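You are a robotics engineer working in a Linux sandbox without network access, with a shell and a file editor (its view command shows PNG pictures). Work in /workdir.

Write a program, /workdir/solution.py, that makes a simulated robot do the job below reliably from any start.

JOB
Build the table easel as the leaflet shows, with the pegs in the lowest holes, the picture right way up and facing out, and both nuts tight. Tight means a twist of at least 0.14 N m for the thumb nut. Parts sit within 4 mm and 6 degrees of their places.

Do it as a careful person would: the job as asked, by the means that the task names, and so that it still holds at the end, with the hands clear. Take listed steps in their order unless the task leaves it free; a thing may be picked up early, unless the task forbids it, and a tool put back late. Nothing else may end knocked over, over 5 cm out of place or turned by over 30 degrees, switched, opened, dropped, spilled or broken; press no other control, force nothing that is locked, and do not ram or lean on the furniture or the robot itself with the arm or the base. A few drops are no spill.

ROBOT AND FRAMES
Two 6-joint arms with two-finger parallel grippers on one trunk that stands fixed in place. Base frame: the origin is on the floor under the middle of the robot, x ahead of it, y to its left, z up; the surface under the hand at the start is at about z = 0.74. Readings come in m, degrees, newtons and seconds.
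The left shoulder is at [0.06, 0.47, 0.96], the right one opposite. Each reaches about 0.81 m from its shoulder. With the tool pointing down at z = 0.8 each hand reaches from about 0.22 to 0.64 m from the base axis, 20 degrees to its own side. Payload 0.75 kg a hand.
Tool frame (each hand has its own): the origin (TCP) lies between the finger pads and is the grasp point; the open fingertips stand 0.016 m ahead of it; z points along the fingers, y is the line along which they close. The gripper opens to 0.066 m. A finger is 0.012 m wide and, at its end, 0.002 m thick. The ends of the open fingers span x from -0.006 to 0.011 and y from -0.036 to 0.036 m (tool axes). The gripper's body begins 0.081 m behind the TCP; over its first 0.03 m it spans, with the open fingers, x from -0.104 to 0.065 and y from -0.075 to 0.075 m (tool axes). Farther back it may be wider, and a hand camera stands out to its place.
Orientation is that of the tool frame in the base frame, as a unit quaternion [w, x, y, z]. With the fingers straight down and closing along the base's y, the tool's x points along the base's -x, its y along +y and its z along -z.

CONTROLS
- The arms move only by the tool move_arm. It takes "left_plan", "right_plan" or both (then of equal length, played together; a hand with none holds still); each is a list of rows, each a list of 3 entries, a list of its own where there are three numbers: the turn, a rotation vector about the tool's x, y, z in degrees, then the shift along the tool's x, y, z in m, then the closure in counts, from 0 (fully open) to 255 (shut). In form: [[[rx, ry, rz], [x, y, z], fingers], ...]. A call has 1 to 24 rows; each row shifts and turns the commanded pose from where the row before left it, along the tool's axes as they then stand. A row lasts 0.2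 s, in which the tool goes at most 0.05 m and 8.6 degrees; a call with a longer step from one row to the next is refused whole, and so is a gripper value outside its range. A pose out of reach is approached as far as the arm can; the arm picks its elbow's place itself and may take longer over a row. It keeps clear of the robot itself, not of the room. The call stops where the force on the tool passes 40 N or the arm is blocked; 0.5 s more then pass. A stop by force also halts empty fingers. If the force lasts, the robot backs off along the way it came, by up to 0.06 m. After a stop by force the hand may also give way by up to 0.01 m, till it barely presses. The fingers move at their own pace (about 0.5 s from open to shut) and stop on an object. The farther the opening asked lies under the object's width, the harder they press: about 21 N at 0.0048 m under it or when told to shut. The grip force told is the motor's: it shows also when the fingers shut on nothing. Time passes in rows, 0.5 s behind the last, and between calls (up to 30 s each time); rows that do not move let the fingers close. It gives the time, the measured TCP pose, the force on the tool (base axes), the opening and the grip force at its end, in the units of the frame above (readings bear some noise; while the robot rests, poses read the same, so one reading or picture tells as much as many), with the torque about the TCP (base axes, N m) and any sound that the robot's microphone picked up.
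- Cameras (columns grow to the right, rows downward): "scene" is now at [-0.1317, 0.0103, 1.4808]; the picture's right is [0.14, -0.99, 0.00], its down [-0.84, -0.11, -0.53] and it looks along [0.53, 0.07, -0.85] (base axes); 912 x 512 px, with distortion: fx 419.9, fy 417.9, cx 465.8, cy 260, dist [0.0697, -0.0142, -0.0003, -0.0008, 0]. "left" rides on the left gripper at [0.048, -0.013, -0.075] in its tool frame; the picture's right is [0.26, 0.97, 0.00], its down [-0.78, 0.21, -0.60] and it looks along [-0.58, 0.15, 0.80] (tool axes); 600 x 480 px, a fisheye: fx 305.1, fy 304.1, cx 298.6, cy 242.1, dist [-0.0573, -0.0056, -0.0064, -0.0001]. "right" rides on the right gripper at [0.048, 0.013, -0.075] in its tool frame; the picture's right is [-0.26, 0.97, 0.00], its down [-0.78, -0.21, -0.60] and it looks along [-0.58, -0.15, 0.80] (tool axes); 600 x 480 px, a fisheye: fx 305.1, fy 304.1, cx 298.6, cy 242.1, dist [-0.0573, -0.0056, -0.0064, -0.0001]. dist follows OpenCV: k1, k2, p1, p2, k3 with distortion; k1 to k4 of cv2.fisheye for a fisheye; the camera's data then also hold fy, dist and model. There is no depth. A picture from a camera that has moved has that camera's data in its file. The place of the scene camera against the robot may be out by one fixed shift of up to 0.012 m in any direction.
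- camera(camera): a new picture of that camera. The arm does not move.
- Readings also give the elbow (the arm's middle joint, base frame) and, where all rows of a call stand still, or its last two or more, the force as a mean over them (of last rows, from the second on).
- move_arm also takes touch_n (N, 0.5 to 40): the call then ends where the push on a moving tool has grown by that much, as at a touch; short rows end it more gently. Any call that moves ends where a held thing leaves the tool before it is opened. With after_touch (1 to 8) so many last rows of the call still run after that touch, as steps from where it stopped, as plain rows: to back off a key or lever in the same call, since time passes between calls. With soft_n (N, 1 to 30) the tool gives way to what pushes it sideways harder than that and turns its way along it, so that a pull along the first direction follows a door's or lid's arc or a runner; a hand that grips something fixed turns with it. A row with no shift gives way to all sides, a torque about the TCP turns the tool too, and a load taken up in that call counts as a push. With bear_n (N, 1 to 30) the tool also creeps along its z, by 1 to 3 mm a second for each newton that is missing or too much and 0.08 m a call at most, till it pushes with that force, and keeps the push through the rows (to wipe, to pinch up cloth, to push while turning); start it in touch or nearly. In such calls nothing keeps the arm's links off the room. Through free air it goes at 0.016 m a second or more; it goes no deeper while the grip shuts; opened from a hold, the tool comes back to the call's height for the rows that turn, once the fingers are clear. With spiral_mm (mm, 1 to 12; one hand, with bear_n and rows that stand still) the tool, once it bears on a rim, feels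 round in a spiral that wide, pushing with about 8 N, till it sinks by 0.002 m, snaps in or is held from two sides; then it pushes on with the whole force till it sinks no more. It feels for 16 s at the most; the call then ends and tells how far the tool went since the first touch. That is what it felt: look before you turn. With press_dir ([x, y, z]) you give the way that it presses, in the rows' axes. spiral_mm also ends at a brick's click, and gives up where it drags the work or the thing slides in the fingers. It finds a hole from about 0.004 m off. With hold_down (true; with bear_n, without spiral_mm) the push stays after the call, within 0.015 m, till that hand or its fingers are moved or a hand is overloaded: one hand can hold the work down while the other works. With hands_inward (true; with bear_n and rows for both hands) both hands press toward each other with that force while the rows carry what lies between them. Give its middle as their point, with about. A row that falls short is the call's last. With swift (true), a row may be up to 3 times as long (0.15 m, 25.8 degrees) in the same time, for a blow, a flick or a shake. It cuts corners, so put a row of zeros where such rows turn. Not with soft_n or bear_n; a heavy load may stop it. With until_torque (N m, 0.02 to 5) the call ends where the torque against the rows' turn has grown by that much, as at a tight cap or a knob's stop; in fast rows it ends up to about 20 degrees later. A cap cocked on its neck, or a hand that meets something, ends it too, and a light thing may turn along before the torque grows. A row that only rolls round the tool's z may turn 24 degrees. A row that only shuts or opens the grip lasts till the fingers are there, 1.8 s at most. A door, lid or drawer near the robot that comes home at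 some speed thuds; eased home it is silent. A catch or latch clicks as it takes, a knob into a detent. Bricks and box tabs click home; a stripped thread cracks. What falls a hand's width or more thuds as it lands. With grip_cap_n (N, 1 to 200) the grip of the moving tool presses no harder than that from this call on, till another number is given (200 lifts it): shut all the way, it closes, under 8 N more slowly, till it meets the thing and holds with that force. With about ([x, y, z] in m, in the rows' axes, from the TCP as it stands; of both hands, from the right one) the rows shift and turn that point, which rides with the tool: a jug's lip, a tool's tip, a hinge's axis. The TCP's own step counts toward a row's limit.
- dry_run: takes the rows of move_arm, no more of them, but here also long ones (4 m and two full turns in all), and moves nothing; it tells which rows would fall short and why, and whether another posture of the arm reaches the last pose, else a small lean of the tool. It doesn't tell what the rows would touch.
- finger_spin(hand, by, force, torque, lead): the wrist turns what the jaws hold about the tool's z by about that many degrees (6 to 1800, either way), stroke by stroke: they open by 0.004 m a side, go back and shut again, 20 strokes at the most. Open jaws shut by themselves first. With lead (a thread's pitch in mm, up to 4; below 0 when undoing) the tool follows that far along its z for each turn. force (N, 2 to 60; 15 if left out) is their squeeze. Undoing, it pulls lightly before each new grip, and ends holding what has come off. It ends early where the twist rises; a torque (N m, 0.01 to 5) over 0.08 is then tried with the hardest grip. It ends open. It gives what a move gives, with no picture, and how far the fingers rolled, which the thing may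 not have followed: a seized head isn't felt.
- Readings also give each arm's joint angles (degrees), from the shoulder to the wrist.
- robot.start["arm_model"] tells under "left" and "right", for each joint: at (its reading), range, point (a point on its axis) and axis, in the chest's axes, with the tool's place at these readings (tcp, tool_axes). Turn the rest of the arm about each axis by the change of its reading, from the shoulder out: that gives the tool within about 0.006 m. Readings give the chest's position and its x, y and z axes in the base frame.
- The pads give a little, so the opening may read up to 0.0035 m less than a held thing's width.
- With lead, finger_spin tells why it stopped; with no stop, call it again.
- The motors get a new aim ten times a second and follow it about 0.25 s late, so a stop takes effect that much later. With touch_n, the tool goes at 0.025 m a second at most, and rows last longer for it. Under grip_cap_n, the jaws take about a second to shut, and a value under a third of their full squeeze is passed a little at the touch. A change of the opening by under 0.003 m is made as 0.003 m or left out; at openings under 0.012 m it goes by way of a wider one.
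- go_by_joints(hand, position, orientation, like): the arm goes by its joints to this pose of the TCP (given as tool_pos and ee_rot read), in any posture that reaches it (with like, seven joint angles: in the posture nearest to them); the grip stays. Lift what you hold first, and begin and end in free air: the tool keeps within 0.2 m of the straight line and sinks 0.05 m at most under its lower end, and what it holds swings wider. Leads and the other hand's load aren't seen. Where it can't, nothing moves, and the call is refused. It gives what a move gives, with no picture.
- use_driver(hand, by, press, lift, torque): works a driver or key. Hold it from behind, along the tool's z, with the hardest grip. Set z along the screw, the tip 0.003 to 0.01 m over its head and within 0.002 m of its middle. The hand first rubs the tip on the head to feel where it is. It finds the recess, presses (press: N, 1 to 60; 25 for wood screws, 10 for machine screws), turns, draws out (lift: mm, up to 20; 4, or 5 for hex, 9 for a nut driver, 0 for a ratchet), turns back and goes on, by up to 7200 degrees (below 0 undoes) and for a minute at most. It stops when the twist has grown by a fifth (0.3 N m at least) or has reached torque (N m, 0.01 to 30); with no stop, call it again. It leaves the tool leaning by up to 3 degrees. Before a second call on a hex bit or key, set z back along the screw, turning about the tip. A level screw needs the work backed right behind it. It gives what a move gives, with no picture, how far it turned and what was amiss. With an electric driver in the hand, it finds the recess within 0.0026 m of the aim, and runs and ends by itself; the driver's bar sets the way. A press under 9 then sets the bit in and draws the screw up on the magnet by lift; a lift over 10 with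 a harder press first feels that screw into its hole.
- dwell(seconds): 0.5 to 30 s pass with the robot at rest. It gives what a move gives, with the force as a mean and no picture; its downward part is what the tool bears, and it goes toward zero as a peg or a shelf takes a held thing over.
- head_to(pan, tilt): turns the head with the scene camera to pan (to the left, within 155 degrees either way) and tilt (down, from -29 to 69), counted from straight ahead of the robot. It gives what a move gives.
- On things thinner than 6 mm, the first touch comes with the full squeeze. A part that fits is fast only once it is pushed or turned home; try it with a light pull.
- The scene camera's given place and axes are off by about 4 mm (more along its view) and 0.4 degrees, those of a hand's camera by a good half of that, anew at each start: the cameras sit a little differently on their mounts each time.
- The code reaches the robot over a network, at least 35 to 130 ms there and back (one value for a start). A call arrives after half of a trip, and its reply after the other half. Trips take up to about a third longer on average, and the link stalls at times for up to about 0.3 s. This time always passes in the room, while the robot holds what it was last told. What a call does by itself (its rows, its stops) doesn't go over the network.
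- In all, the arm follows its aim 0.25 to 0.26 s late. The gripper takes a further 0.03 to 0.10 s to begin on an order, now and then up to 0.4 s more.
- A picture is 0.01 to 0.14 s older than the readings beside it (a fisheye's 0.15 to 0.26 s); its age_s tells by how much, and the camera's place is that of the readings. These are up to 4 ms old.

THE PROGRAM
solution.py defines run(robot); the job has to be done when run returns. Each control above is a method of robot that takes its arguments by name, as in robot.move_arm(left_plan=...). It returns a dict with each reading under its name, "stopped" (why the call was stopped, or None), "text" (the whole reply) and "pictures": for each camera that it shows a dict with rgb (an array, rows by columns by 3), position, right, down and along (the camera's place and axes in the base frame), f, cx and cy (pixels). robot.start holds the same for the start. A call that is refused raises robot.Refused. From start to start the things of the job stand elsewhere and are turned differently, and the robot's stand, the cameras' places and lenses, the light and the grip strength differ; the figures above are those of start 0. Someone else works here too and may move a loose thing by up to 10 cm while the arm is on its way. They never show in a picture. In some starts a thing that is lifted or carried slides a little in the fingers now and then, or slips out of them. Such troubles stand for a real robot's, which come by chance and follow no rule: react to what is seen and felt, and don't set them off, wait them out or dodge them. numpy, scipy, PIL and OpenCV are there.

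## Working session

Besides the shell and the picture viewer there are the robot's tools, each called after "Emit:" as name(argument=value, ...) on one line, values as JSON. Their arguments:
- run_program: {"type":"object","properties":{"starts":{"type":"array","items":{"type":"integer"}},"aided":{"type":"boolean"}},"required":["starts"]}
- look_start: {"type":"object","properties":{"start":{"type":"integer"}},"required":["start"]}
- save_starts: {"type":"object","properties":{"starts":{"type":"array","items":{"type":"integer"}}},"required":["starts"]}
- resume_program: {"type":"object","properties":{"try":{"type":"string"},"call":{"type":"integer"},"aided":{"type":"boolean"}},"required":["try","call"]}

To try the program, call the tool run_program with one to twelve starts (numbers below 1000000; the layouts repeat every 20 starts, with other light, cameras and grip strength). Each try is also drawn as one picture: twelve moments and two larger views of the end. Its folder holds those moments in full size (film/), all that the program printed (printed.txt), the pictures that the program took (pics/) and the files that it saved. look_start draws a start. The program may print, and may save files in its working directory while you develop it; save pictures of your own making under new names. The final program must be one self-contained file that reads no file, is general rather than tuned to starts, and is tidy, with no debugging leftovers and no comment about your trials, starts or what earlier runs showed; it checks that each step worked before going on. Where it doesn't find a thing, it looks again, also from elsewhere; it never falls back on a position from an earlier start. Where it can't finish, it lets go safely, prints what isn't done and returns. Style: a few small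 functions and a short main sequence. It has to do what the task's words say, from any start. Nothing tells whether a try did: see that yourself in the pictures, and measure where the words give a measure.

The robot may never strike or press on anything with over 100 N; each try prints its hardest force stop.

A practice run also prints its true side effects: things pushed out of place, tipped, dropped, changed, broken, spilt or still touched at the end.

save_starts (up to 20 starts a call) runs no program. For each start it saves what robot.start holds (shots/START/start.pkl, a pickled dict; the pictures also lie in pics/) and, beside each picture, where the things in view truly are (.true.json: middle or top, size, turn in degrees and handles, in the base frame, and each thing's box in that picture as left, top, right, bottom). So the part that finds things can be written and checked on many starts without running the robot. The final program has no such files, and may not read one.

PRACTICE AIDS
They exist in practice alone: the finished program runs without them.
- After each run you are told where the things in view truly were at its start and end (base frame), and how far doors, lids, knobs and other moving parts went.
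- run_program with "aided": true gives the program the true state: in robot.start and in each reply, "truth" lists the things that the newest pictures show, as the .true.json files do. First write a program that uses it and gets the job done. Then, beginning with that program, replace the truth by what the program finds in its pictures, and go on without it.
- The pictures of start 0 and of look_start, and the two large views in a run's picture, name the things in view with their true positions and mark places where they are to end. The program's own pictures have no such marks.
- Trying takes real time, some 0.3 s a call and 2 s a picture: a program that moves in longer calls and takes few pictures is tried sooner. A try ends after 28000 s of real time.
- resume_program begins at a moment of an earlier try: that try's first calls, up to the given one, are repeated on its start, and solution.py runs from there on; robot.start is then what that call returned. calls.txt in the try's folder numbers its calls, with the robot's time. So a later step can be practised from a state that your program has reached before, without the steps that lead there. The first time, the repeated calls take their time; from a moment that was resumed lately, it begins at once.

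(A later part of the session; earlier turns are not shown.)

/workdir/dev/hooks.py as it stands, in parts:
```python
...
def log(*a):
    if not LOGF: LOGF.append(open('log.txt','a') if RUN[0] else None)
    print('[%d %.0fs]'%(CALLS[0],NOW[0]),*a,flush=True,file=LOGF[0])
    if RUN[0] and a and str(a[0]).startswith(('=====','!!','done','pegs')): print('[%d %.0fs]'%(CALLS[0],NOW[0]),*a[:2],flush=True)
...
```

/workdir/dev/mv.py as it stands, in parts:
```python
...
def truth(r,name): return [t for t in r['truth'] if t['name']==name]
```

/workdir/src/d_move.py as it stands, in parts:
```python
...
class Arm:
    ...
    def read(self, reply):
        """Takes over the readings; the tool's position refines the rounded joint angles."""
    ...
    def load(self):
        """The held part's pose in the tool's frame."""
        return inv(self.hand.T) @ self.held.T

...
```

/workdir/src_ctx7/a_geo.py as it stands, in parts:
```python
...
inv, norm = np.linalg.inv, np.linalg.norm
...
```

```bash
cd /workdir/runs; for s in 10; do grep -E "=====|swing|stroke|felt|regrip" 030_start$s/log.txt | cut -c1-170 | sed -n 10,140p; done
```

```text
[746 1223s] ===== nut0 Mon Dec 28 12:41:50 2026 cpu 271 rss 288
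[796 1309s] swing right 90.0 lean 54
[813 1339s] regrip 8 err [-0.08 -0.52 -1.03] h 6.18 base [51.4  -3.2   3.63]
[816 1345s] stroke False w 27.4 felt 0.00 deg 90.0 [-0.54  1.72 -1.87]
[822 1354s] regrip 8 err [-0.42  0.45 -0.64] h 5.96 base [51.71 -2.93  3.68]
[825 1361s] stroke False w 27.4 felt 0.00 deg 90.0 [ 0.01  1.24 -2.39]
[836 1374s] regrip 8 err [-0.39 -0.27  1.5 ] h 5.69 base [51.66 -2.78  3.74]
[839 1380s] stroke False w 27.4 felt 0.00 deg 90.0 [-0.8   1.55 -1.73]
[847 1390s] regrip 8 err [ 0.13 -0.44 -0.26] h 5.44 base [51.59 -3.08  3.63]
[850 1396s] stroke False w 27.5 felt 0.00 deg 90.0 [-0.56  2.23 -3.57]
[857 1406s] regrip 8 err [ 0.6   0.15 -0.18] h 5.33 base [51.61 -3.07  3.73]
[860 1412s] stroke False w 27.5 felt 0.00 deg 90.0 [-0.46  2.13 -1.41]
[869 1423s] regrip 8 err [ 0.11 -0.95 -0.38] h 5.04 base [51.77 -3.21  3.78]
[872 1429s] stroke False w 27.5 felt 0.00 deg 90.0 [-1.19  1.83 -1.87]
[883 1442s] regrip 8 err [-0.44 -0.24  3.08] h 4.80 base [51.81 -3.19  3.78]
[886 1448s] stroke False w 27.5 felt 0.00 deg 90.0 [-0.25  1.22 -1.88]
[893 1458s] regrip 8 err [-0.59 -0.11 -0.46] h 4.52 base [51.87 -3.52  3.81]
[896 1464s] stroke False w 27.4 felt 0.00 deg 90.0 [-0.31  0.97 -4.37]
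[906 1477s] regrip 8 err [-0.2   0.05  0.68] h 4.21 base [51.58 -3.6   3.69]
[909 1483s] stroke False w 25.6 felt 0.00 deg 90.0 [-0.19  1.36 -4.16]
[915 1491s] regrip 8 err [ 0.15 -0.39  0.74] h 4.01 base [51.7  -3.39  3.8 ]
[918 1498s] stroke False w 25.6 felt 0.00 deg 90.0 [-0.02  1.56 -1.09]
[924 1506s] regrip 8 err [ 0.35 -0.99  0.11] h 3.84 base [51.86 -3.62  3.76]
[927 1513s] stroke False w 25.7 felt 0.00 deg 90.0 [-0.52  1.52 -1.95]
[937 1525s] regrip 8 err [-0.2  -0.09 -0.02] h 3.61 base [51.89 -3.43  3.78]
[940 1531s] stroke False w 25.7 felt 0.00 deg 90.0 [ 0.26  1.63 -0.82]
[947 1541s] regrip 8 err [-0.5   0.19  1.06] h 3.36 base [51.8  -3.67  3.92]
[950 1547s] stroke False w 25.7 felt 0.00 deg 90.0 [ 0.61  1.52 -1.82]
[959 1558s] regrip 8 err [-0.19 -0.6   0.64] h 3.08 base [51.82 -3.48  3.8 ]
[962 1565s] stroke False w 25.7 felt 0.00 deg 90.0 [-0.25  1.35 -3.26]
[968 1573s] regrip 8 err [ 0.01 -0.08 -0.7 ] h 2.92 base [51.88 -3.52  3.82]
[971 1580s] stroke False w 25.7 felt 0.00 deg 90.0 [-0.5   1.49 -1.45]
[982 1593s] regrip 8 err [-0.89 -0.11  2.34] h 2.73 base [51.92 -3.82  3.92]
[985 1600s] stroke False w 25.7 felt 0.00 deg 90.0 [ 0.13  1.45 -0.38]
[991 1608s] regrip 8 err [ 0.29 -0.59  0.08] h 2.47 base [51.8  -3.53  3.81]
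[994 1614s] stroke False w 25.7 felt 0.00 deg 90.0 [ 0.32  1.33 -0.1 ]
[1001 1624s] regrip 8 err [-0.59  0.32 -0.27] h 2.28 base [51.67 -3.58  3.7 ]
[1004 1630s] stroke False w 25.6 felt 0.00 deg 90.0 [-0.08  1.32 -2.08]
[1011 1640s] regrip 8 err [-0.2   0.07 -0.43] h 2.04 base [51.87 -3.57  3.76]
[1014 1646s] stroke False w 25.7 felt 0.00 deg 90.0 [ 0.24  1.74 -1.2 ]
[1025 1659s] regrip 8 err [ 0.35 -0.6   3.37] h 1.86 base [52.14 -3.04  3.93]
[1028 1665s] stroke False w 25.7 felt 0.00 deg 90.0 [0.29 0.89 1.12]
[1037 1677s] regrip 8 err [-0.55 -0.3  -0.67] h 1.47 base [52.14 -3.2   3.87]
[1040 1683s] stroke False w 25.7 felt 0.00 deg 90.0 [ 0.31  1.06 -3.37]
[1049 1694s] regrip 8 err [-0.03 -0.25  0.96] h 1.27 base [51.98 -3.5   3.83]
[1052 1700s] stroke False w 25.7 felt 0.00 deg 90.0 [ 0.05  0.64 -0.35]
[1062 1712s] regrip 200 err [-0.42  0.01  0.71] h 1.03 base [51.99 -3.34  3.88]
[1068 1719s]   felt -0.18 idle 0.06 w 25.0 [-0.69  0.03  0.24] [0.33 0.2  0.36]
[1069 1720s]   felt -0.09 idle 0.06 w 25.0 [-0.15 -0.27 -0.22] [ 0.45 -0.09  0.27]
[1070 1722s]   felt -0.06 idle 0.06 w 25.0 [ 0.49  0.4  -0.37] [0.58 0.13 0.23]
[1071 1724s]   felt 0.04 idle 0.06 w 25.0 [ 0.73  0.92 -0.32] [0.3  0.12 0.23]
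[1071 1724s] stroke True w 25.0 felt 0.04 deg 90.0 [ 0.73  0.92 -0.32]
[1078 1733s] regrip 200 err [ 0.28 -0.55  0.63] h 0.69 base [51.66 -3.44  3.75]
[1087 1744s]   felt 0.16 idle -0.01 w 25.0 [-0.34 -1.14 -0.47] [ 0.17 -0.01  0.38]
[1091 1749s]   felt 0.08 idle -0.01 w 25.0 [-1.12 -0.73 -0.67] [ 0.05 -0.03  0.48]
[1095 1754s]   felt 0.14 idle -0.01 w 25.0 [ 0.19  1.5  -1.17] [ 0.09 -0.21  0.17]
[1099 1758s]   felt 0.15 idle -0.01 w 25.0 [-0.18  1.51 -1.12] [0.34 0.03 0.4 ]
[1099 1758s] stroke True w 25.0 felt 0.15 deg 90.0 [-0.18  1.51 -1.12]
[1108 1769s] regrip 200 err [-0.04  0.06  0.1 ] h 0.38 base [51.81 -3.55  3.75]
[1114 1777s]   felt -0.17 idle 0.11 w 25.0 [-0.39  0.35 -2.11] [0.48 0.06 0.36]
[1115 1778s]   felt -0.22 idle 0.11 w 25.0 [-0.58  0.1  -2.34] [ 0.31 -0.15  0.14]
[1116 1780s]   felt -0.15 idle 0.11 w 25.0 [ 0.27  0.96 -2.69] [ 0.37 -0.45  0.17]
[1117 1781s]   felt -0.19 idle 0.11 w 25.0 [-0.1   1.42 -2.85] [ 0.37 -0.18  0.24]
[1117 1781s] stroke True w 25.0 felt -0.19 deg 90.0 [-0.1   1.42 -2.85]
[1124 1790s] regrip 200 err [ 0.4   0.46 -0.04] h 0.18 base [51.97 -3.47  3.84]
[1130 1797s]   felt -0.09 idle 0.07 w 25.0 [-0.4   0.12 -0.4 ] [0.38 0.19 0.28]
[1134 1802s]   felt 0.07 idle 0.07 w 25.0 [-2.2  -0.19 -0.48] [ 0.17 -0.05  0.46]
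[1138 1807s]   felt 0.20 idle 0.07 w 26.1 [-0.86  0.8  -0.87] [0.2  0.01 0.75]
[1138 1807s] stroke True w 26.1 felt 0.20 deg 67.5 [-0.86  0.8  -0.87]
[1149 1820s] regrip 200 err [ 1.12 -0.03 -3.5 ] h 0.03 base [51.36 -3.62  3.58]
[1158 1830s]   felt 0.27 idle 0.06 w 26.3 [-1.65  0.51 -3.46] [-0.06 -0.43  1.01]
[1158 1830s] stroke True w 26.3 felt 0.27 deg 22.5 [-1.65  0.51 -3.46]
[1162 1835s] ===== nut1 Mon Dec 28 12:56:56 2026 cpu 315 rss 288
[1205 1903s] swing left 135.0 lean 48
[1219 1930s] regrip 8 err [-0.04  0.17  0.39] h 6.24 base [50.45 -3.45  3.37]
[1222 1938s] stroke False w 26.5 felt 0.00 deg 135.0 [-0.12 -1.35 -1.49]
[1228 1948s] regrip 8 err [-0.21  0.08 -0.37] h 5.86 base [49.41 -4.59  3.46]
[1231 1955s] stroke False w 25.7 felt 0.00 deg 135.0 [-0.13 -1.22 -5.29]
[1240 1967s] regrip 8 err [-0.61 -0.03  0.22] h 5.46 base [49.6  -4.67  3.82]
[1243 1975s] stroke False w 25.7 felt 0.00 deg 135.0 [ 0.64 -0.97 -1.43]
[1249 1984s] regrip 8 err [ 0.3   0.57 -0.41] h 5.24 base [49.04 -5.14  3.7 ]
[1252 1992s] stroke False w 25.7 felt 0.00 deg 135.0 [ 0.35 -0.37 -2.98]
[1259 2002s] regrip 8 err [ 0.17 -0.03  0.04] h 4.89 base [49.09 -5.33  3.64]
[1262 2010s] stroke False w 25.7 felt 0.00 deg 135.0 [ 1.19 -0.34 -2.58]
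[1268 2020s] regrip 8 err [-0.39 -0.12  0.15] h 4.49 base [49.56 -5.45  3.71]
[1271 2027s] stroke False w 25.6 felt 0.00 deg 135.0 [ 1.17 -0.17 -0.83]
[1277 2037s] regrip 8 err [ 0.47 -0.22  0.13] h 4.39 base [49.33 -5.24  3.62]
[1280 2044s] stroke False w 25.7 felt 0.00 deg 135.0 [ 0.7   0.03 -2.72]
[1289 2057s] regrip 8 err [-0.06  0.02  0.07] h 4.01 base [49.56 -5.37  3.66]
[1292 2064s] stroke False w 25.7 felt 0.00 deg 135.0 [ 0.56 -0.33 -1.08]
[1299 2075s] regrip 8 err [-0.28  0.16  0.79] h 3.68 base [49.46 -5.5   3.6 ]
[1302 2083s] stroke False w 25.7 felt 0.00 deg 135.0 [ 1.26 -0.04  0.52]
[1312 2096s] regrip 8 err [ 0.38  0.12 -0.58] h 3.34 base [49.56 -5.16  3.68]
[1315 2103s] stroke False w 25.7 felt 0.00 deg 135.0 [ 1.38 -0.5  -2.08]
[1321 2113s] regrip 8 err [-0.36 -0.03 -0.71] h 3.18 base [49.18 -5.08  3.57]
[1324 2121s] stroke False w 25.7 felt 0.00 deg 135.0 [ 0.91 -0.87 -1.35]
[1334 2134s] regrip 8 err [ 0.05 -0.03  0.56] h 2.80 base [49.42 -5.23  3.53]
[1337 2141s] stroke False w 25.7 felt 0.00 deg 135.0 [ 0.14 -0.48 -0.37]
[1344 2152s] regrip 8 err [-0.44  0.38  0.29] h 2.45 base [49.37 -4.86  3.61]
[1347 2160s] stroke False w 25.7 felt 0.00 deg 135.0 [ 0.38 -0.33 -0.47]
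[1354 2170s] regrip 8 err [-0.37  0.4   0.  ] h 2.08 base [49.44 -4.88  3.63]
[1357 2178s] stroke False w 25.7 felt 0.00 deg 135.0 [ 0.96 -0.84 -0.47]
[1363 2188s] regrip 8 err [ 0.09  0.23 -0.72] h 1.64 base [48.98 -4.98  3.41]
[1366 2196s] stroke False w 25.7 felt 0.00 deg 135.0 [ 0.96 -0.74 -0.83]
[1372 2205s] regrip 8 err [-0.19 -0.02 -0.79] h 1.32 base [49.19 -5.21  3.47]
[1375 2212s] stroke False w 25.7 felt 0.00 deg 135.0 [ 1.01 -0.15 -1.51]
[1382 2223s] regrip 8 err [ 0.24 -0.08 -1.09] h 0.97 base [49.04 -5.25  3.37]
[1385 2232s] stroke False w 25.7 felt 0.00 deg 135.0 [ 0.6  -0.5  -4.19]
[1395 2245s] regrip 200 err [-0.06  0.14  0.08] h 0.86 base [48.9  -5.01  3.31]
[1404 2256s]   felt 0.34 idle 0.03 w 25.6 [-0.63  0.41  0.27] [ 0.04 -0.17  1.11]
[1404 2256s] stroke True w 25.6 felt 0.34 deg 22.5 [-0.63  0.41  0.27]
[1411 2263s] regrip 200 err [-0.32 -0.28 -0.12] h 0.65 base [49.01 -4.8   3.3 ]
[1420 2273s]   felt 0.20 idle 0.06 w 25.4 [-0.81  0.04 -1.3 ] [ 0.06 -0.22  0.78]
[1420 2273s] stroke True w 25.4 felt 0.20 deg 22.5 [-0.81  0.04 -1.3 ]
[1424 2278s] ===== true Mon Dec 28 13:08:19 2026
```

```bash
cd /workdir/runs; for s in 10 12 18; do echo; echo "#### $s"; sed -n '/===== true/,$p' 030_start$s/log.txt | grep -v "look\|  end" | cut -c1-190; done
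```

```text
#### 10
[1424 2278s] ===== true Mon Dec 28 13:08:19 2026
[1430 2288s] gauge peg0 40 [-0.49 -0.06  5.77] 58
[1436 2304s] gauge peg1 40 [0.   0.03 1.21] 57
[1449 2333s] canvas [ 2.5   1.05 -0.54  0.67  0.12 -0.18] meadow 1.4710050813031619
[1449 2333s] shove peg0 4.8080444 right (array([-0.19,  0.1 , -0.98]), array([ 0.98,  0.03, -0.19]))
[1452 2352s] steady left 5.999099868055275
[1460 2380s]   advance left -14 [ 0.33 -0.25  0.48] base [50.54 -3.66  3.35]
[1464 2385s]   advance left 4 [ 0.69 -0.03 -0.29] base [50.62 -3.65  3.35]
[1466 2386s]   pressed [-19.98  99.38  31.01] [4.0, -2.0, 13.9]
[1474 2403s]   advance right -14 [-0.85  0.32  0.23] base [51.41 -2.54  3.4 ]
[1476 2404s]   advance right -14 [-0.08 -0.24 -0.25] base [51.27 -2.15  3.63]
[1477 2406s]   reached -8 [1.95 1.28 7.62] [-1.9, -1.2, -0.2]
[1478 2406s]   reached -2 [0.78 4.74 6.88] [-6.3, -4.0, 0.7]
[1479 2407s]   reached 3 [-4.73  3.32  1.79] [-9.7, -7.6, 6.1]
[1480 2408s]   reached 9 [-9.18  1.75 -5.54] [-6.9, -9.7, 3.1]
[1491 2437s] gauge peg0 40 [ 0. -0.  4.] 49
[1496 2444s] gauge peg1 40 [-0.08 -0.11  1.24] 53
[1509 2478s] canvas [ 2.39  0.88  1.32 -0.07  0.17 -0.03] meadow 1.4735826092793798
[1509 2478s] shove peg0 4.7384768 right (array([-0.17,  0.13, -0.98]), array([ 0.99,  0.04, -0.17]))
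[1512 2501s] steady left 5.9986071303770165
[1522 2542s]   advance left -14 [-0.26 -0.26  0.2 ] base [50.67 -4.19  3.53]
[1527 2548s]   advance left 4 [-0.87 -0.65  0.2 ] base [50.81 -4.08  3.46]
[1529 2549s]   pressed [-42.79 101.81  30.77] [1.3, -2.0, 15.2]
[1538 2568s]   advance right -14 [ 1.33 -0.45 -0.5 ] base [51.16 -2.44  3.67]
[1541 2571s]   advance right -14 [-0.25  0.35 -0.32] base [51.22 -2.01  3.71]
[1542 2572s]   reached -8 [ 0.22 -0.7   8.28] [-2.8, -4.1, 0.1]
[1543 2572s]   reached -2 [-0.79  1.47  3.57] [-4.2, -1.8, -0.4]
[1544 2573s]   reached 3 [-4.29  3.74  2.3 ] [-8.6, -7.8, 5.3]
[1545 2574s]   reached 9 [-8.44  2.91 -3.15] [-7.9, -7.5, 3.0]
[1556 2601s] gauge peg0 40 [-0.19 -0.    0.96] 58
[1562 2615s] gauge peg1 40 [ 0.14 -0.02  1.01] 59
[1576 2652s] canvas [ 2.51  0.64  0.24  0.31 -0.45  0.51] meadow 1.4939355684062225
[1585 2673s] done Mon Dec 28 13:15:47 2026

#### 12
[1898 2703s] ===== true Mon Dec 28 13:16:50 2026
[1904 2713s] gauge peg0 40 [-0.81 -2.04  8.24] 56
[1909 2722s] gauge peg1 40 [-0.24  0.01  1.02] 58
[1922 2748s] canvas [ 2.77  0.89 -0.33  0.1   0.16 -0.11] meadow 1.4612059561354052
[1922 2748s] shove peg0 4.7567873 right (array([-0.01,  0.1 , -0.99]), array([-1.  , -0.  ,  0.01]))
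[1925 2764s] steady left 5.997522801670496
[1933 2784s]   advance left -14 [-0.82  1.4   0.15] base [53.77  7.12 -8.8 ]
[1938 2789s]   advance left 4 [0.43 0.16 0.1 ] base [53.94  7.09 -8.59]
[1940 2790s]   pressed [-44.24 101.09  30.51] [6.5, -8.5, 10.7]
[1949 2806s]   advance right -14 [ 0.85 -0.22 -0.93] base [53.61  7.85 -8.63]
[1951 2807s]   advance right -14 [ 0.67 -0.1  -0.67] base [53.26  8.13 -8.69]
[1952 2809s]   reached -8 [-1.76  0.67  9.73] [-4.8, -3.2, -0.1]
[1953 2809s]   reached -2 [-1.88  4.19  8.52] [-6.5, -4.6, -0.8]
[1954 2811s]   reached 3 [-1.49  7.23  6.16] [-13.7, -10.2, 6.6]
[1955 2812s]   reached 9 [-2.71 11.29  2.35] [-15.1, -9.9, 6.6]
[1965 2833s] gauge peg0 40 [-0.45  0.    6.59] 57
[1971 2846s] gauge peg1 40 [-0.33  0.9   0.85] 57
[1984 2871s] canvas [ 1.52  0.94 -0.2   0.09  1.47  0.29] meadow 1.4107729376606941
[1984 2871s] shove peg0 4.5967407 left (array([-0.19, -0.29, -0.94]), array([ 0.98,  0.01, -0.2 ]))
[1987 2887s] steady right 5.9949328199130125
[1996 2915s]   advance right -14 [ 0.14 -0.04  0.06] base [55.84 10.47 -7.54]
[2000 2918s]   advance right 4 [-0.57  0.35  0.15] base [56.08 10.95 -7.61]
[2002 2920s]   pressed [-45.38 -99.68  31.21] [6.4, 1.9, 13.5]
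[2011 2936s]   advance left -14 [ 0.98 -0.69 -0.81] base [56.33 10.35 -7.28]
[2014 2938s]   advance left -14 [-0.52 -0.26 -0.02] base [55.79 10.4  -7.36]
[2015 2939s]   reached -8 [-2.53  2.    8.3 ] [-6.3, 9.3, 4.2]
[2016 2940s]   reached -2 [-4.8  -2.99  5.9 ] [-9.7, 9.8, 5.1]
[2017 2940s]   reached 3 [-4.91 -4.27  1.08] [-10.2, 9.4, 5.2]
[2018 2941s]   reached 9 [-9.1  -3.7  -6.14] [-11.3, 11.3, 4.2]
[2028 2960s] gauge peg0 40 [-0.64 -0.15  0.76] 59
[2035 2978s] gauge peg1 40 [-0.27  0.45  0.99] 60
[2049 3010s] canvas [ 2.71  1.19 -1.51  0.17  0.2  -0.2 ] meadow 1.4420700126992667
[2058 3030s] done Mon Dec 28 13:23:18 2026

#### 18
[1663 2463s] ===== true Mon Dec 28 13:14:31 2026
[1669 2474s] gauge peg0 40 [-1.41 -0.06 14.07] 55
[1675 2486s] gauge peg1 40 [-0.27 -0.05  0.98] 57
[1687 2509s] canvas [ 2.97 -0.41 -1.42  0.91 -0.07  0.29] meadow 1.2611111582455297
[1687 2509s] shove peg0 4.0947022 right (array([ 0.08,  0.4 , -0.91]), array([-0.85,  0.5 ,  0.15]))
[1690 2525s] steady left 5.999210523188887
[1699 2548s]   advance left -14 [-0.17  0.5   1.08] base [33.4   1.63 -1.52]
[1704 2552s]   advance left 4 [-0.31 -0.95 -0.31] base [33.1   1.98 -1.39]
[1706 2554s]   pressed [-19.13  99.34  31.83] [3.4, -3.2, 11.7]
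[1717 2578s]   advance right -14 [ 3.18 -1.55 -1.93] base [33.4   3.01 -1.44]
[1722 2582s]   advance right -14 [-0.31 -0.9   0.27] base [33.55  3.08 -1.47]
[1723 2583s]   reached -8 [-0.07  1.12 10.36] [-12.6, -9.2, 3.1]
[1724 2584s]   reached -2 [-0.66  2.09  4.79] [-12.8, -8.7, 1.8]
[1725 2585s]   reached 3 [-5.08  2.5  -0.36] [-9.5, -6.9, 5.3]
[1726 2586s]   reached 9 [ -0.3   -1.56 -10.22] [-4.3, -5.4, 0.5]
[1737 2612s] gauge peg0 40 [  1.28  -0.03 -16.94] 49
[1742 2623s] gauge peg1 40 [-0.01 -0.06  1.18] 61
[1754 2645s] canvas [ 2.98 -0.18 -1.17  0.73 -0.33  0.39] meadow 1.1721440167711856
[1763 2666s] done Mon Dec 28 13:18:39 2026
```

```bash
cd /workdir/dev; python - <<'E'
import pickle
T=pickle.load(open('/workdir/runs/030_start10/truth.pkl','rb'))
print(len(T)); 
for x in T[-1][3]: print(x)
E
cat /workdir/runs/030_start10/printed.txt | tail -30 | cut -c1-400
```

```text
294
{'name': 'easel upright', 'centre': [0.475, -0.01, 0.897], 'size': [0.016, 0.016, 0.272], 'yaw': 93.0, 'tilt': 9, 'foot_top_z': [0.762, 1.033]}
{'name': 'ledge peg', 'centre': [0.451, 0.108, 0.83], 'size': [0.016, 0.016, 0.043], 'yaw': -61.0, 'tilt': 85, 'foot_top_z': [0.818, 0.841]}
{'name': 'easel upright', 'centre': [0.467, 0.109, 0.897], 'size': [0.016, 0.016, 0.272], 'yaw': 93.0, 'tilt': 9, 'foot_top_z': [0.762, 1.033]}
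{'name': 'ledge peg', 'centre': [0.459, -0.012, 0.83], 'size': [0.016, 0.016, 0.043], 'yaw': -79.0, 'tilt': 83, 'foot_top_z': [0.816, 0.843]}
{'name': 'canvas ledge', 'centre': [0.454, 0.048, 0.85], 'size': [0.21, 0.053, 0.025], 'yaw': -86.0, 'tilt': 9, 'foot_top_z': [0.834, 0.867]}
{'name': 'flower canvas', 'centre': [0.458, 0.049, 0.917], 'size': [0.178, 0.015, 0.127], 'yaw': -86.0, 'tilt': 9, 'foot_top_z': [0.853, 0.981]}
{'name': 'canvas clamp bar', 'centre': [0.476, 0.05, 0.983], 'size': [0.17, 0.049, 0.02], 'yaw': -86.0, 'tilt': 9, 'foot_top_z': [0.969, 0.996]}
{'name': 'easel head rail', 'centre': [0.49, 0.05, 1.016], 'size': [0.16, 0.022, 0.012], 'yaw': 94.0, 'tilt': 9, 'foot_top_z': [1.008, 1.024]}
{'name': 'blue dipper pot', 'centre': [0.36, 0.042, 0.779], 'size': [0.047, 0.046, 0.046], 'yaw': -77.0, 'tilt': 0, 'foot_top_z': [0.756, 0.802]}
{'name': 'thumb nut', 'centre': [0.495, -0.009, 1.029], 'size': [0.028, 0.028, 0.015], 'yaw': 105.0, 'tilt': 9, 'foot_top_z': [1.019, 1.039]}
{'name': 'thumb nut', 'centre': [0.487, 0.11, 1.029], 'size': [0.028, 0.028, 0.015], 'yaw': 120.0, 'tilt': 9, 'foot_top_z': [1.019, 1.04]}
{'name': 'painted red t-shirt', 'centre': [0.377, -0.566, 0.772], 'corners': [[0.476, -0.61, 0.742], [0.306, -0.466, 0.744], [0.276, -0.515, 0.744], [0.424, -0.683, 0.748]], 'top_z': 0.851, 'own_corners': [[0.298, -0.57, 0.741], [0.37, -0.562, 0.741], [0.426, -0.664, 0.741], [0.322, -0.489, 0.741]], 'lies_open': 0.21, 'neck': [0.461, -0.588, 0.745]}
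{'name': 'fabric paint', 'centre': [0.374, -0.86, 0.831], 'size': [0.034, 0.034, 0.1], 'yaw': -90.0, 'tilt': 0, 'foot_top_z': [0.781, 0.881]}
[72 195s] ===== pot
[120 262s] ===== up0
[181 346s] ===== up1
[239 438s] ===== peg0
Trouble with a peg: it binds.
Trouble with a peg: it binds.
Trouble with a peg: it cannot be put down.
[443 748s] ===== peg1
[505 844s] ===== ledge
[580 961s] ===== canvas
[628 1033s] ===== clamp
[695 1138s] ===== rail
[746 1223s] ===== nut0
[1162 1835s] ===== nut1
[1424 2278s] ===== true Mon Dec 28 13:08:19 2026
[1585 2673s] done Mon Dec 28 13:15:47 2026
```

```bash
cd /workdir/dev; cat > z17.py <<'E'
import pickle,sys,numpy as np,re,glob
def go(run):
    T=pickle.load(open('/workdir/runs/%s/truth.pkl'%run,'rb')); marks=[(int(m[1]),m[2]) for m in re.finditer(r'\[(\d+) \d+s\] (?:===== )(\w+)',open('/workdir/runs/%s/log.txt'%run).read())]
    out={0:[],1:[],'L':[],'U':[]}
    for call,t,cam,th in T:
        ups=sorted([x for x in th if x['name']=='easel upright' and x['centre'][2]>0.88],key=lambda x:x['centre'][1])
        if len(ups)<2: continue
        a,b=(np.array(u['centre'][:2]) for u in ups); y=(b-a)/np.linalg.norm(b-a); x=np.array([y[1],-y[0]])
        out['U'].append((call,ups[0]['tilt'],ups[1]['tilt'],ups[0]['yaw']%90,ups[1]['yaw']%90))
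        for p in th:
            c=np.array(p['centre'][:2])
            if p['name']=='ledge peg' and p['centre'][2]>0.81:
                k=int(np.linalg.norm(c-b)<np.linalg.norm(c-a)); d=c-(a,b)[k]
                if abs(d@y)<0.006: out[k].append((call,-(d@x)*1000-15,p['tilt'],p['yaw'],p['centre'][2]*1000))
            if p['name']=='canvas ledge' and p['centre'][2]>0.81: d=c-(a+b)/2; out['L'].append((call,d@x*1000,d@y*1000,p['tilt'],p['centre'][2]*1000))
    print(run)
    for (c0,n),(c1,_) in zip(marks,marks[1:]+[(99999,'')]):
        if n in ('pot','up0','up1','peg0','peg1','ledge'): continue
        for lo,hi in zip(np.linspace(c0,min(c1,T[-1][0]),5 if 'nut' in n else 2)[:-1],np.linspace(c0,min(c1,T[-1][0]),5 if 'nut' in n else 2)[1:]):
            s='  %-7s'%n
            for k in out:
                o=np.array(out[k]); m=o[(o[:,0]>=lo)&(o[:,0]<hi)] if len(o) else []
                s+=' | %s '%k+(' '.join('%6.1f'%v for v in m[:,1:].mean(0)) if len(m) else ' '*27)
            print(s)
for r in sys.argv[1:]: go(r)
E
python z17.py 030_start9 030_start10 030_start12 026_start2 026_start13
```

```text
030_start9
  canvas  | 0    1.0   84.2  -85.0  830.0 | 1    1.0   84.2  -67.0  830.0 | L  -18.0    0.0    5.6  850.0 | U    8.9    9.0    0.0    0.0
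  clamp   | 0    0.7   85.1  -85.3  830.0 | 1    1.0   85.0  -67.2  830.0 | L  -17.7   -0.0    5.7  850.0 | U    8.0    8.7    0.0    0.0
  rail    | 0    0.5   84.9  -85.5  830.0 | 1    1.0   84.8  -66.3  830.0 | L  -17.3   -0.1    8.2  850.0 | U    8.2    8.4    0.0    0.0
  nut0    | 0    1.3   85.0  -85.1  830.0 | 1    1.0   84.1  -63.3  830.0 | L  -17.2    0.5    8.9  850.0 | U    8.9    8.9    8.5    0.0
  nut0    | 0    2.3   85.0  -85.6  830.0 | 1    1.0   84.6  -64.5  830.0 | L  -17.1    0.2    8.7  850.0 | U    8.5    8.8   56.6    0.0
  nut0    | 0    3.6   85.0  -85.0  830.0 | 1    1.0   84.5  -64.4  830.0 | L  -17.1   -0.4    9.0  850.0 | U    9.0    9.0    0.0    0.0
  nut0    | 0    5.0   85.0  -85.6  830.0 | 1    1.0   84.0  -65.0  830.0 | L  -17.1   -0.3    8.4  850.0 | U    8.6    9.0   35.6    0.0
  nut1    | 0    6.3   85.0  -85.9  830.0 | 1    2.0   84.0  -64.0  830.0 | L  -17.5   -0.4    8.4  850.0 | U    8.4    9.0   50.0    0.0
  nut1    | 0    8.0   85.0  -85.9  830.0 | 1    2.0   84.0  -64.4  830.0 | L  -17.5   -0.1    9.0  850.0 | U    9.0    9.0    0.0    0.0
  nut1    | 0   11.1   86.5  -87.1  830.0 | 1    2.0   84.1  -65.3  830.0 | L  -17.6   -0.1    9.0  849.8 | U    9.0    9.0    0.0    0.0
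  nut1    | 0   19.2   97.7  -99.7  827.7 | 1    2.0   84.9  -68.7  830.0 | L  -18.6    0.0    9.0  848.2 | U    9.0    9.0    0.0    0.0
  true    | 0   20.9  105.8 -109.2  824.9 | 1    1.0   84.9  -71.6  830.0 | L  -18.2   -0.5    9.1  847.7 | U    9.0    9.0   88.3   88.3
030_start10
  canvas  | 0    1.0   84.0  -79.7  830.0 | 1    1.0   84.1  -70.5  830.0 | L  -18.3    0.1    6.0  850.0 | U    8.0    8.0    3.0    3.0
  clamp   | 0    1.0   84.8  -80.8  830.0 | 1    1.6   84.4  -69.8  830.0 | L  -18.3    0.2    5.9  850.0 | U    8.6    8.7    3.0    3.0
  rail    | 0    1.0   85.0  -81.0  830.0 | 1    1.0   85.0  -66.9  830.0 | L  -17.5    0.6    5.0  850.0 | U    8.0    8.0    3.0    3.0
  nut0    | 0    1.0   85.0  -81.1  830.0 | 1    1.2   85.0  -64.6  830.0 | L  -17.8    0.7    5.2  850.0 | U    8.4    8.2    3.2    3.2
  nut0    | 0    1.1   85.0  -81.0  830.0 | 1    1.9   84.4  -61.4  830.0 | L  -18.5   -0.4    6.0  850.0 | U    9.0    9.0    4.0    4.0
  nut0    | 0    1.0   85.0  -82.0  830.0 | 1    1.8   84.1  -61.8  830.0 | L  -18.5   -0.6    6.0  850.0 | U    9.0    9.0    4.0    4.0
  nut0    | 0    1.5   85.0  -82.5  830.0 | 1    1.0   84.2  -61.2  830.0 | L  -17.7   -0.6    8.0  850.0 | U    8.8    9.0    3.2    3.8
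  nut1    | 0    2.2   85.0  -83.4  830.0 | 1    1.0   84.0  -60.6  830.0 | L  -17.2   -0.6    8.1  850.0 | U    8.1    9.0    2.5    3.0
  nut1    | 0    3.0   85.0  -82.0  830.0 | 1    1.0   84.0  -60.5  830.0 | L  -17.5    0.6    9.0  850.0 | U    9.0    9.0    3.0    3.0
  nut1    | 0    4.2   85.0  -82.0  830.0 | 1    1.0   84.0  -61.0  830.0 | L  -17.5    0.3    9.0  850.0 | U    9.0    9.0    3.0    3.0
  nut1    | 0    5.2   85.0  -82.0  830.0 | 1    1.4   84.4  -61.6  830.0 | L  -17.5    0.6    9.0  850.0 | U    9.0    9.0    3.0    3.0
  true    | 0    3.0   84.0  -80.7  830.0 | 1    1.0   85.0  -62.4  830.0 | L  -17.1    0.3    8.7  850.0 | U    8.7    8.7    3.0    3.0
030_start12
  canvas  | 0    1.0   84.2  -91.0  830.0 | 1    1.0   83.9  -87.8  830.0 | L  -18.0   -0.8    6.1  850.0 | U    8.8    8.3   89.0   88.8
  clamp   | 0    1.8   85.0  -91.0  830.0 | 1    1.0   84.7  -87.0  830.0 | L  -17.7    0.0    6.3  850.0 | U    8.2    8.0   89.0   88.9
  rail    | 0    2.0   85.0  -91.0  830.0 | 1    0.0   85.0  -89.0  830.0 | L  -17.7   -0.0    5.8  850.0 | U    8.6    8.4   88.2   89.0
  nut0    | 0    1.0   85.0  -90.0  830.0 | 1    1.0   84.0  -88.0  830.0 | L  -17.5   -0.1    7.6  850.0 | U    9.0    8.7   88.1   88.9
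  nut0    | 0                             | 1                             | L  -17.5   -0.5    6.0  850.0 | U    9.0    9.0   89.0   89.0
  nut0    | 0                             | 1                             | L  -17.4   -0.6    7.2  850.0 | U    9.0    9.0   89.0   89.0
  nut0    | 0    3.1   85.0  -97.0  830.0 | 1                             | L  -17.0   -0.7    8.3  850.0 | U    8.3    9.0   83.0   83.8
  nut1    | 0    3.9   85.0  -95.9  830.0 | 1    1.3   84.0  -97.0  830.0 | L  -17.4   -0.7    8.2  850.0 | U    8.2    9.0   80.2   81.0
  nut1    | 0    5.5   85.0  -95.0  830.0 | 1                             | L  -17.2    0.0    9.0  850.0 | U    9.0    9.0   81.0   81.0
  nut1    | 0    6.7   85.0  -95.0  830.0 | 1                             | L  -17.2    0.3    9.0  850.0 | U    9.0    9.0   81.0   81.0
  nut1    | 0    8.2   85.0  -95.0  830.0 | 1                             | L  -17.3    0.5    9.0  850.0 | U    9.0    9.0   81.0   81.0
  true    | 0    6.8   84.4  -97.0  830.0 | 1    1.3   84.0  -96.0  830.0 | L  -17.4    0.4    9.0  850.0 | U    9.0    9.0   81.6   81.9
026_start2
  canvas  | 0    0.8   84.0  -84.8  830.0 | 1    0.9   85.2  -69.4  830.0 | L  -17.4    0.0    6.0  850.0 | U    8.0    8.0    1.0    1.0
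  clamp   | 0    0.9   85.0  -85.0  830.0 | 1    1.0   85.1  -69.3  830.0 | L  -17.5    0.3    5.0  850.0 | U    8.0    8.0    1.0    1.0
  rail    | 0    0.0   85.0  -85.0  830.0 | 1    1.0   85.0  -68.9  830.0 | L  -17.5    0.9    5.0  850.0 | U    8.0    8.0    1.0    1.0
  nut0    | 0    0.0   85.0  -85.0  830.0 | 1    1.0   85.0  -68.0  830.0 | L  -17.7    0.5    5.0  850.0 | U    8.0    8.0    1.0    1.0
  nut0    | 0                             | 1                             | L  -17.7    0.1    6.0  850.0 | U    8.2    8.3   44.7    1.0
  nut0    | 0                             | 1                             | L  -18.5    0.2    6.0  850.0 | U    9.0    9.0    0.3    1.0
  nut0    | 0                             | 1                             | L  -18.2    0.2    5.9  850.0 | U    8.7    9.0   26.8    0.7
  nut1    | 0                             | 1                             | L  -18.2    0.3    6.0  850.0 | U    8.2    9.0   67.6    0.0
  nut1    | 0                             | 1                             | L  -18.0    0.0    6.0  850.0 | U    9.0    9.0    0.0    0.0
  nut1    | 0    2.0   85.0  -85.0  830.0 | 1    1.0   84.0  -64.0  830.0 | L  -17.8    0.6    6.9  850.0 | U    9.0    9.0    0.0    0.0
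  nut1    | 0    1.5   84.5  -84.7  830.0 | 1    1.5   83.6  -59.8  830.0 | L  -17.4    0.3    9.0  850.0 | U    9.0    9.0    0.9    0.6
026_start13
  canvas  | 0    0.8   85.2  -83.9  830.0 | 1    1.0   84.8  -88.0  830.0 | L  -17.5    0.2    5.1  850.2 | U    8.0    8.2    0.0    0.0
  clamp   | 0    1.0   85.0  -83.9  830.0 | 1    1.0   85.0  -88.0  830.0 | L  -17.5    0.1    5.0  850.0 | U    8.0    8.0    0.1    0.0
  rail    | 0    1.1   85.0  -83.0  830.0 | 1    1.0   85.0  -88.0  830.0 | L  -17.8    0.2    5.0  850.0 | U    8.3    8.0    0.8    0.6
  nut0    | 0    1.0   85.0  -83.0  830.0 | 1    1.0   85.0  -88.0  830.0 | L  -18.5    0.2    5.0  850.0 | U    9.0    8.0    0.0    0.0
  nut0    | 0    1.0   85.0  -83.1  830.0 | 1    1.0   85.0  -88.0  830.0 | L  -18.5    0.2    5.0  850.0 | U    9.0    9.0    0.0    0.0
  nut0    | 0    1.0   85.0  -84.0  830.0 | 1    1.0   84.7  -88.4  830.0 | L  -17.8   -0.0    5.3  850.0 | U    9.0    9.0    0.1    0.1
  nut0    | 0    1.0   85.0  -84.0  830.0 | 1    1.0   85.0  -88.0  830.0 | L  -18.1   -0.1    5.4  850.0 | U    9.0    9.0    0.0    0.0
  nut1    | 0                             | 1                             | L  -18.3    0.0    5.8  850.0 | U    8.8    8.9   21.5    0.0
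  nut1    | 0                             | 1                             | L  -18.9    0.0    5.8  850.0 | U    9.0    9.0    0.0    0.0
  nut1    | 0                             | 1                             | L  -18.9    0.1    6.0  850.0 | U    9.0    9.0    0.0    0.0
  nut1    | 0    1.8   83.7  -82.8  830.0 | 1    1.8   83.6  -86.8  830.0 | L  -18.1   -0.1    6.8  850.0 | U    9.0    9.0    1.2    1.2
```

```bash
cd /workdir/dev; cat > z18.py <<'E'
import pickle,sys,numpy as np,re,glob
def go(run):
    T=pickle.load(open('/workdir/runs/%s/truth.pkl'%run,'rb')); marks=[(int(m[1]),m[2]) for m in re.finditer(r'\[(\d+) \d+s\] (?:===== )(\w+)',open('/workdir/runs/%s/log.txt'%run).read())]
    out={0:[],'L':[],'C':[],'K':[],'U':[]}
    for call,t,cam,th in T:
        ups=sorted([x for x in th if x['name']=='easel upright' and x['centre'][2]>0.88],key=lambda x:x['centre'][1])
        if len(ups)<2: continue
        a,b=(np.array(u['centre'][:2]) for u in ups); y=(b-a)/np.linalg.norm(b-a); x=np.array([y[1],-y[0]])
        out['U'].append((call,ups[0]['tilt'],ups[1]['tilt']))
        for p in th:
            c=np.array(p['centre'][:2])
            if p['name']=='ledge peg' and p['centre'][2]>0.81:
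                k=int(np.linalg.norm(c-b)<np.linalg.norm(c-a)); d=c-(a,b)[k]
                if abs(d@y)<0.006 and k==0: out[k].append((call,-(d@x)*1000-15))
            for key,nm in (('L','canvas ledge'),('C','flower canvas'),('K','canvas clamp bar')):
                if p['name']==nm and p['centre'][2]>0.81: d=c-(a+b)/2; out[key].append((call,d@x*1000,d@y*1000,p['tilt'],p['centre'][2]*1000))
    print(run)
    for (c0,n),(c1,_) in zip(marks,marks[1:]+[(99999,'')]):
        if n in ('pot','up0','up1','peg0','peg1','ledge','canvas'): continue
        g=np.linspace(c0,min(c1,T[-1][0]),5 if 'nut' in n else 3)
        for lo,hi in zip(g,g[1:]):
            s='  %-7s'%n
            for k in out:
                o=np.array(out[k]); m=o[(o[:,0]>=lo)&(o[:,0]<hi)] if len(o) else []
                s+=' | %s '%k+(' '.join('%6.1f'%v for v in np.median(m[:,1:],0)*0.5+m[:,1:].mean(0)*.5) if len(m) else ' '*(7*(o.shape[1]-1)-1))
            print(s)
for r in sys.argv[1:]: go(r)
E
python z18.py 030_start9 030_start10 030_start18 026_start2 026_start13; cat ../start0/pics/000_scene.true.json 2>/dev/null | head -c 300; ls ../start0/pics; ls ../shots | head -3
```

```text
030_start9
  clamp   | 0    1.0 | L  -18.0    0.0    5.5  850.0 | C  -14.0   -1.0    9.0  918.0 | K   15.0    1.0    9.0 1064.0 | U    8.0    9.0
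  clamp   | 0    0.8 | L  -17.8   -0.0    5.4  850.0 | C  -13.9   -1.0    8.9  917.9 | K    9.2   -0.8    8.8 1012.3 | U    8.0    8.8
  rail    | 0   -0.0 | L  -17.5   -0.1    8.0  850.0 | C  -13.5   -1.1    9.0  917.0 | K    3.5    0.0    9.0  983.0 | U    8.0    8.0
  rail    | 0    1.0 | L  -17.1   -0.0    8.1  850.0 | C  -13.7   -1.0    9.0  917.0 | K    4.0    0.0    9.0  983.0 | U    8.1    8.9
  nut0    | 0    1.1 | L  -17.1    0.2    9.0  850.0 | C  -13.0   -0.5    9.0  917.0 | K    5.0   -0.0    9.0  983.0 | U    9.0    9.0
  nut0    | 0    2.1 | L  -17.0    0.1    8.9  850.0 | C  -12.9    0.1    8.9  917.0 | K    4.9   -0.0    8.9  983.0 | U    8.8    8.9
  nut0    | 0    3.6 | L  -17.1   -0.4    9.0  850.0 | C  -12.1   -0.5    9.0  917.0 | K    5.0    0.9    9.0  983.0 | U    9.0    9.0
  nut0    | 0    5.0 | L  -17.1   -0.2    8.2  850.0 | C  -12.9   -1.0    8.2  917.0 | K    4.9    0.2    8.2  983.0 | U    8.8    9.0
  nut1    | 0    6.1 | L  -17.5   -0.3    8.2  850.0 | C  -13.1   -0.7    8.2  917.0 | K    4.5    0.0    8.2  983.0 | U    8.2    9.0
  nut1    | 0    8.0 | L  -17.5   -0.1    9.0  850.0 | C  -12.5   -0.1    9.0  917.0 | K    5.4   -0.8    9.0  982.8 | U    9.0    9.0
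  nut1    | 0   11.1 | L  -17.5   -0.1    9.0  849.9 | C  -12.5   -0.3    9.0  916.9 | K    5.5   -0.8    9.0  982.0 | U    9.0    9.0
  nut1    | 0   19.6 | L  -18.8    0.0    9.0  848.1 | C  -13.5   -2.4    9.0  915.1 | K    4.1   -0.2    9.0  980.2 | U    9.0    9.0
  true    | 0   21.0 | L  -18.0   -0.6    9.0  848.0 | C  -12.9   -2.4    9.0  915.0 | K    5.0    0.2    9.0  981.0 | U    9.0    9.0
  true    | 0   20.6 | L  -18.5   -0.4    9.1  847.2 | C  -13.3   -4.0    9.8  914.2 | K    4.5    0.1    9.8  979.2 | U    9.0    9.0
030_start10
  clamp   | 0    1.0 | L  -18.4    0.1    5.9  850.0 | C  -14.5   -0.2    9.2  918.0 | K   12.4   -2.7    9.0 1053.0 | U    8.2    8.2
  clamp   | 0    1.0 | L  -18.4    0.1    6.0  850.0 | C  -14.4   -0.1   10.0  917.9 | K    7.9    0.2    9.0 1008.6 | U    8.9    9.0
  rail    | 0    1.0 | L  -17.5    0.5    5.0  850.0 | C  -13.5    0.3   10.0  918.0 | K    4.5   -0.8   10.0  983.0 | U    8.0    8.0
  rail    | 0    1.0 | L  -17.5    0.6    5.0  850.0 | C  -13.7    0.4    9.8  918.0 | K    4.4   -0.7    9.8  983.0 | U    8.0    8.0
  nut0    | 0    1.0 | L  -17.6    0.9    5.1  850.0 | C  -14.4    0.8    9.2  918.0 | K    4.0   -0.1    9.2  983.0 | U    8.2    8.1
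  nut0    | 0    1.1 | L  -18.5   -0.4    6.0  850.0 | C  -14.4   -0.1   10.0  918.0 | K    4.6    1.2   10.0  983.0 | U    9.0    9.0
  nut0    | 0    1.0 | L  -18.5   -0.8    6.0  850.0 | C  -13.5   -0.2   10.0  918.0 | K    4.6    0.8   10.0  983.0 | U    9.0    9.0
  nut0    | 0    1.5 | L  -17.6   -0.7    8.2  850.0 | C  -13.6   -0.2    9.0  917.1 | K    4.5    0.7    9.0  983.0 | U    8.9    9.0
  nut1    | 0    2.1 | L  -17.1   -0.6    8.0  850.0 | C  -14.0    0.2    8.1  917.0 | K    4.3    0.3    8.8  983.0 | U    8.0    9.0
  nut1    | 0    3.0 | L  -17.5    0.6    9.0  850.0 | C  -13.5    0.3    9.0  917.0 | K    5.4   -1.1    9.0  983.0 | U    9.0    9.0
  nut1    | 0    4.1 | L  -17.5    0.3    9.0  850.0 | C  -13.3    0.5    9.0  917.0 | K    5.4   -1.3    9.0  983.0 | U    9.0    9.0
  nut1    | 0    5.1 | L  -17.5    0.6    9.0  850.0 | C  -12.7    0.3    9.0  917.0 | K    5.3   -0.3    9.0  983.0 | U    9.0    9.0
  true    | 0    5.5 | L  -17.3    0.5    8.2  850.0 | C  -13.3    0.4    8.2  917.0 | K    3.8    0.3    8.2  983.0 | U    8.2    8.2
  true    | 0    1.0 | L  -17.0   -0.2    9.0  850.0 | C  -12.9    0.6    9.0  917.0 | K    5.1    0.1    9.0  983.0 | U    9.0    9.0
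030_start18
  clamp   | 0    1.0 | L  -17.0    0.7    8.0  850.0 | C  -13.0   -0.2    9.0  917.0 | K    1.0   -1.0    9.0 1062.0 | U    8.0    9.0
  clamp   | 0        | L  -17.1    0.6    7.9  850.0 | C  -13.1   -0.2    8.8  917.0 | K    7.0   -0.0    9.0 1013.6 | U    8.0    8.8
  rail    | 0    1.0 | L  -16.5   -0.1    8.0  850.0 | C  -13.5   -1.1    8.0  917.0 | K    3.5    0.0    8.0  983.0 | U    8.0    8.0
  rail    | 0        | L  -17.0   -0.1    8.0  850.0 | C  -13.4   -1.0    8.0  917.0 | K    3.6    0.1    8.0  983.0 | U    8.0    8.0
  nut0    | 0    1.0 | L  -16.8   -0.1    8.0  850.0 | C  -12.8   -1.1    8.2  917.0 | K    4.5    0.9    8.2  983.0 | U    8.0    8.2
  nut0    | 0        | L  -17.5   -0.2    9.0  850.0 | C  -13.4   -0.3    9.0  917.0 | K    4.7    0.6    9.0  983.0 | U    8.9    9.0
  nut0    | 0        | L  -17.5   -0.1    9.0  850.0 | C  -12.5   -1.1    9.0  917.0 | K    5.5    1.0    9.0  983.0 | U    9.0    9.0
  nut0    | 0        | L  -17.5   -0.1    8.9  850.0 | C  -12.6   -1.1    8.9  917.0 | K    5.4    0.7    8.9  983.0 | U    8.9    9.0
  nut1    | 0        | L  -17.0   -0.2    8.1  850.0 | C  -12.7   -1.1    8.1  917.0 | K    4.5   -0.1    8.1  983.0 | U    8.1    8.8
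  nut1    | 0        | L  -17.5    0.0    9.0  850.0 | C  -12.5   -0.7    9.0  917.0 | K    5.5   -0.4    9.0  983.0 | U    9.0    9.0
  nut1    | 0        | L  -17.5    0.3    9.0  850.0 | C  -12.5   -0.5    9.0  917.0 | K    5.5   -0.1    9.0  982.1 | U    9.0    9.0
  nut1    | 0        | L  -17.5    0.3    9.0  849.9 | C  -12.5   -0.6    9.0  916.9 | K    5.4   -0.1    9.0  982.0 | U    9.0    9.0
  true    | 0   15.0 | L  -17.5    0.1    9.0  849.0 | C  -12.5   -0.8    9.0  916.0 | K    5.5   -0.4    9.0  982.0 | U    9.0    9.0
  true    | 0   14.3 | L  -17.5    0.2    9.0  849.9 | C  -12.5   -0.9    9.0  916.9 | K    5.4    0.2    9.0  982.1 | U    9.0    9.0
026_start2
  clamp   | 0    1.0 | L  -17.5    0.1    5.0  850.0 | C  -15.5   -0.9   10.0  918.0 | K   11.5   -0.1    9.0 1051.0 | U    8.0    8.0
  clamp   | 0    1.0 | L  -17.5    0.3    5.0  850.0 | C  -15.5   -0.9   10.0  918.0 | K    8.1   -0.2    8.2 1018.9 | U    8.0    8.0
  rail    | 0   -0.0 | L  -17.5    1.1    5.0  850.0 | C  -15.5   -0.9   10.0  918.0 | K    3.5   -0.0   10.0  983.0 | U    8.0    8.0
  rail    | 0    0.0 | L  -17.5    1.0    5.0  850.0 | C  -15.5   -1.0   10.0  918.0 | K    3.5   -0.0   10.0  983.0 | U    8.0    8.0
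  nut0    | 0    0.0 | L  -17.6    0.3    5.0  850.0 | C  -14.6   -1.7   10.0  918.0 | K    3.6    0.1   10.0  983.0 | U    8.0    8.0
  nut0    | 0        | L  -17.6    0.1    6.0  850.0 | C  -14.5   -1.4   10.0  918.0 | K    4.3    0.1   10.0  983.0 | U    8.1    8.2
  nut0    | 0        | L  -18.5    0.2    6.0  850.0 | C  -14.5   -0.9   10.0  918.0 | K    4.5   -0.0   10.0  983.0 | U    9.0    9.0
  nut0    | 0        | L  -18.2    0.2    6.0  850.0 | C  -14.6   -1.2    9.8  918.0 | K    4.4    0.0    9.8  983.0 | U    8.8    9.0
  nut1    | 0        | L  -18.1    0.3    6.0  850.0 | C  -15.1   -1.5    9.0  918.0 | K    4.4    0.6    9.0  983.0 | U    8.1    9.0
  nut1    | 0        | L  -18.0    0.0    6.0  850.0 | C  -15.0   -1.4    9.0  918.0 | K    5.0   -0.4    9.0  983.0 | U    9.0    9.0
  nut1    | 0    2.0 | L  -17.9    0.5    6.5  850.0 | C  -14.1   -1.3    9.0  917.9 | K    5.0   -0.5    9.0  983.0 | U    9.0    9.0
  nut1    | 0    1.8 | L  -17.4    0.3    9.0  850.0 | C  -13.9   -0.8    9.0  917.8 | K    5.1   -0.1    9.0  983.0 | U    9.0    9.0
026_start13
  clamp   | 0    1.0 | L  -17.5    0.1    5.0  850.0 | C  -15.5    0.1   10.0  918.0 | K -282.7  -44.6   10.1  927.0 | U    8.0    8.0
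  clamp   | 0    1.0 | L  -17.5    0.1    5.0  850.0 | C  -15.5    0.1   10.0  918.0 | K    9.1    0.8    8.9 1021.3 | U    8.0    8.0
  rail    | 0    1.0 | L  -17.5    0.1    5.0  850.0 | C  -15.5    0.1   10.0  918.0 | K    4.3   -0.0   10.0  983.0 | U    8.0    8.0
  rail    | 0    1.1 | L  -18.0    0.2    5.0  850.0 | C  -15.5    0.1   10.2  918.0 | K    4.5   -0.0   10.2  983.0 | U    8.8    8.0
  nut0    | 0    1.0 | L  -18.5    0.2    5.0  850.0 | C  -15.5    0.1   11.0  918.0 | K    4.5   -0.0   11.0  983.0 | U    9.0    8.0
  nut0    | 0    1.0 | L  -18.5    0.2    5.0  850.0 | C  -15.5    0.0   11.0  918.0 | K    4.5   -0.1   11.0  983.0 | U    9.0    9.0
  nut0    | 0    1.0 | L  -17.7    0.1    5.2  850.0 | C  -14.6   -0.4   10.9  918.0 | K    4.5    0.0   10.9  983.0 | U    9.0    9.0
  nut0    | 0    1.0 | L  -18.2   -0.0    5.2  850.0 | C  -15.0   -0.8   10.1  918.0 | K    4.5   -0.1   10.1  983.0 | U    9.0    9.0
  nut1    | 0        | L  -18.4    0.0    5.9  850.0 | C  -15.1   -0.1   10.0  918.0 | K    4.4   -0.1   10.0  983.0 | U    8.9    9.0
  nut1    | 0        | L  -19.0    0.0    5.9  850.0 | C  -15.0    0.0   10.0  918.0 | K    4.0   -0.9   10.0  983.0 | U    9.0    9.0
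  nut1    | 0        | L  -19.0    0.0    6.0  850.0 | C  -15.0    0.2   10.0  918.0 | K    4.1   -0.1   10.0  983.0 | U    9.0    9.0
  nut1    | 0    1.9 | L  -18.0   -0.1    6.4  850.0 | C  -14.5   -0.1   10.0  918.0 | K    4.9    0.0   10.0  983.0 | U    9.0    9.0
000_left.json
000_left.png
000_right.json
000_right.png
000_scene.json
000_scene.png
0
1
10
```

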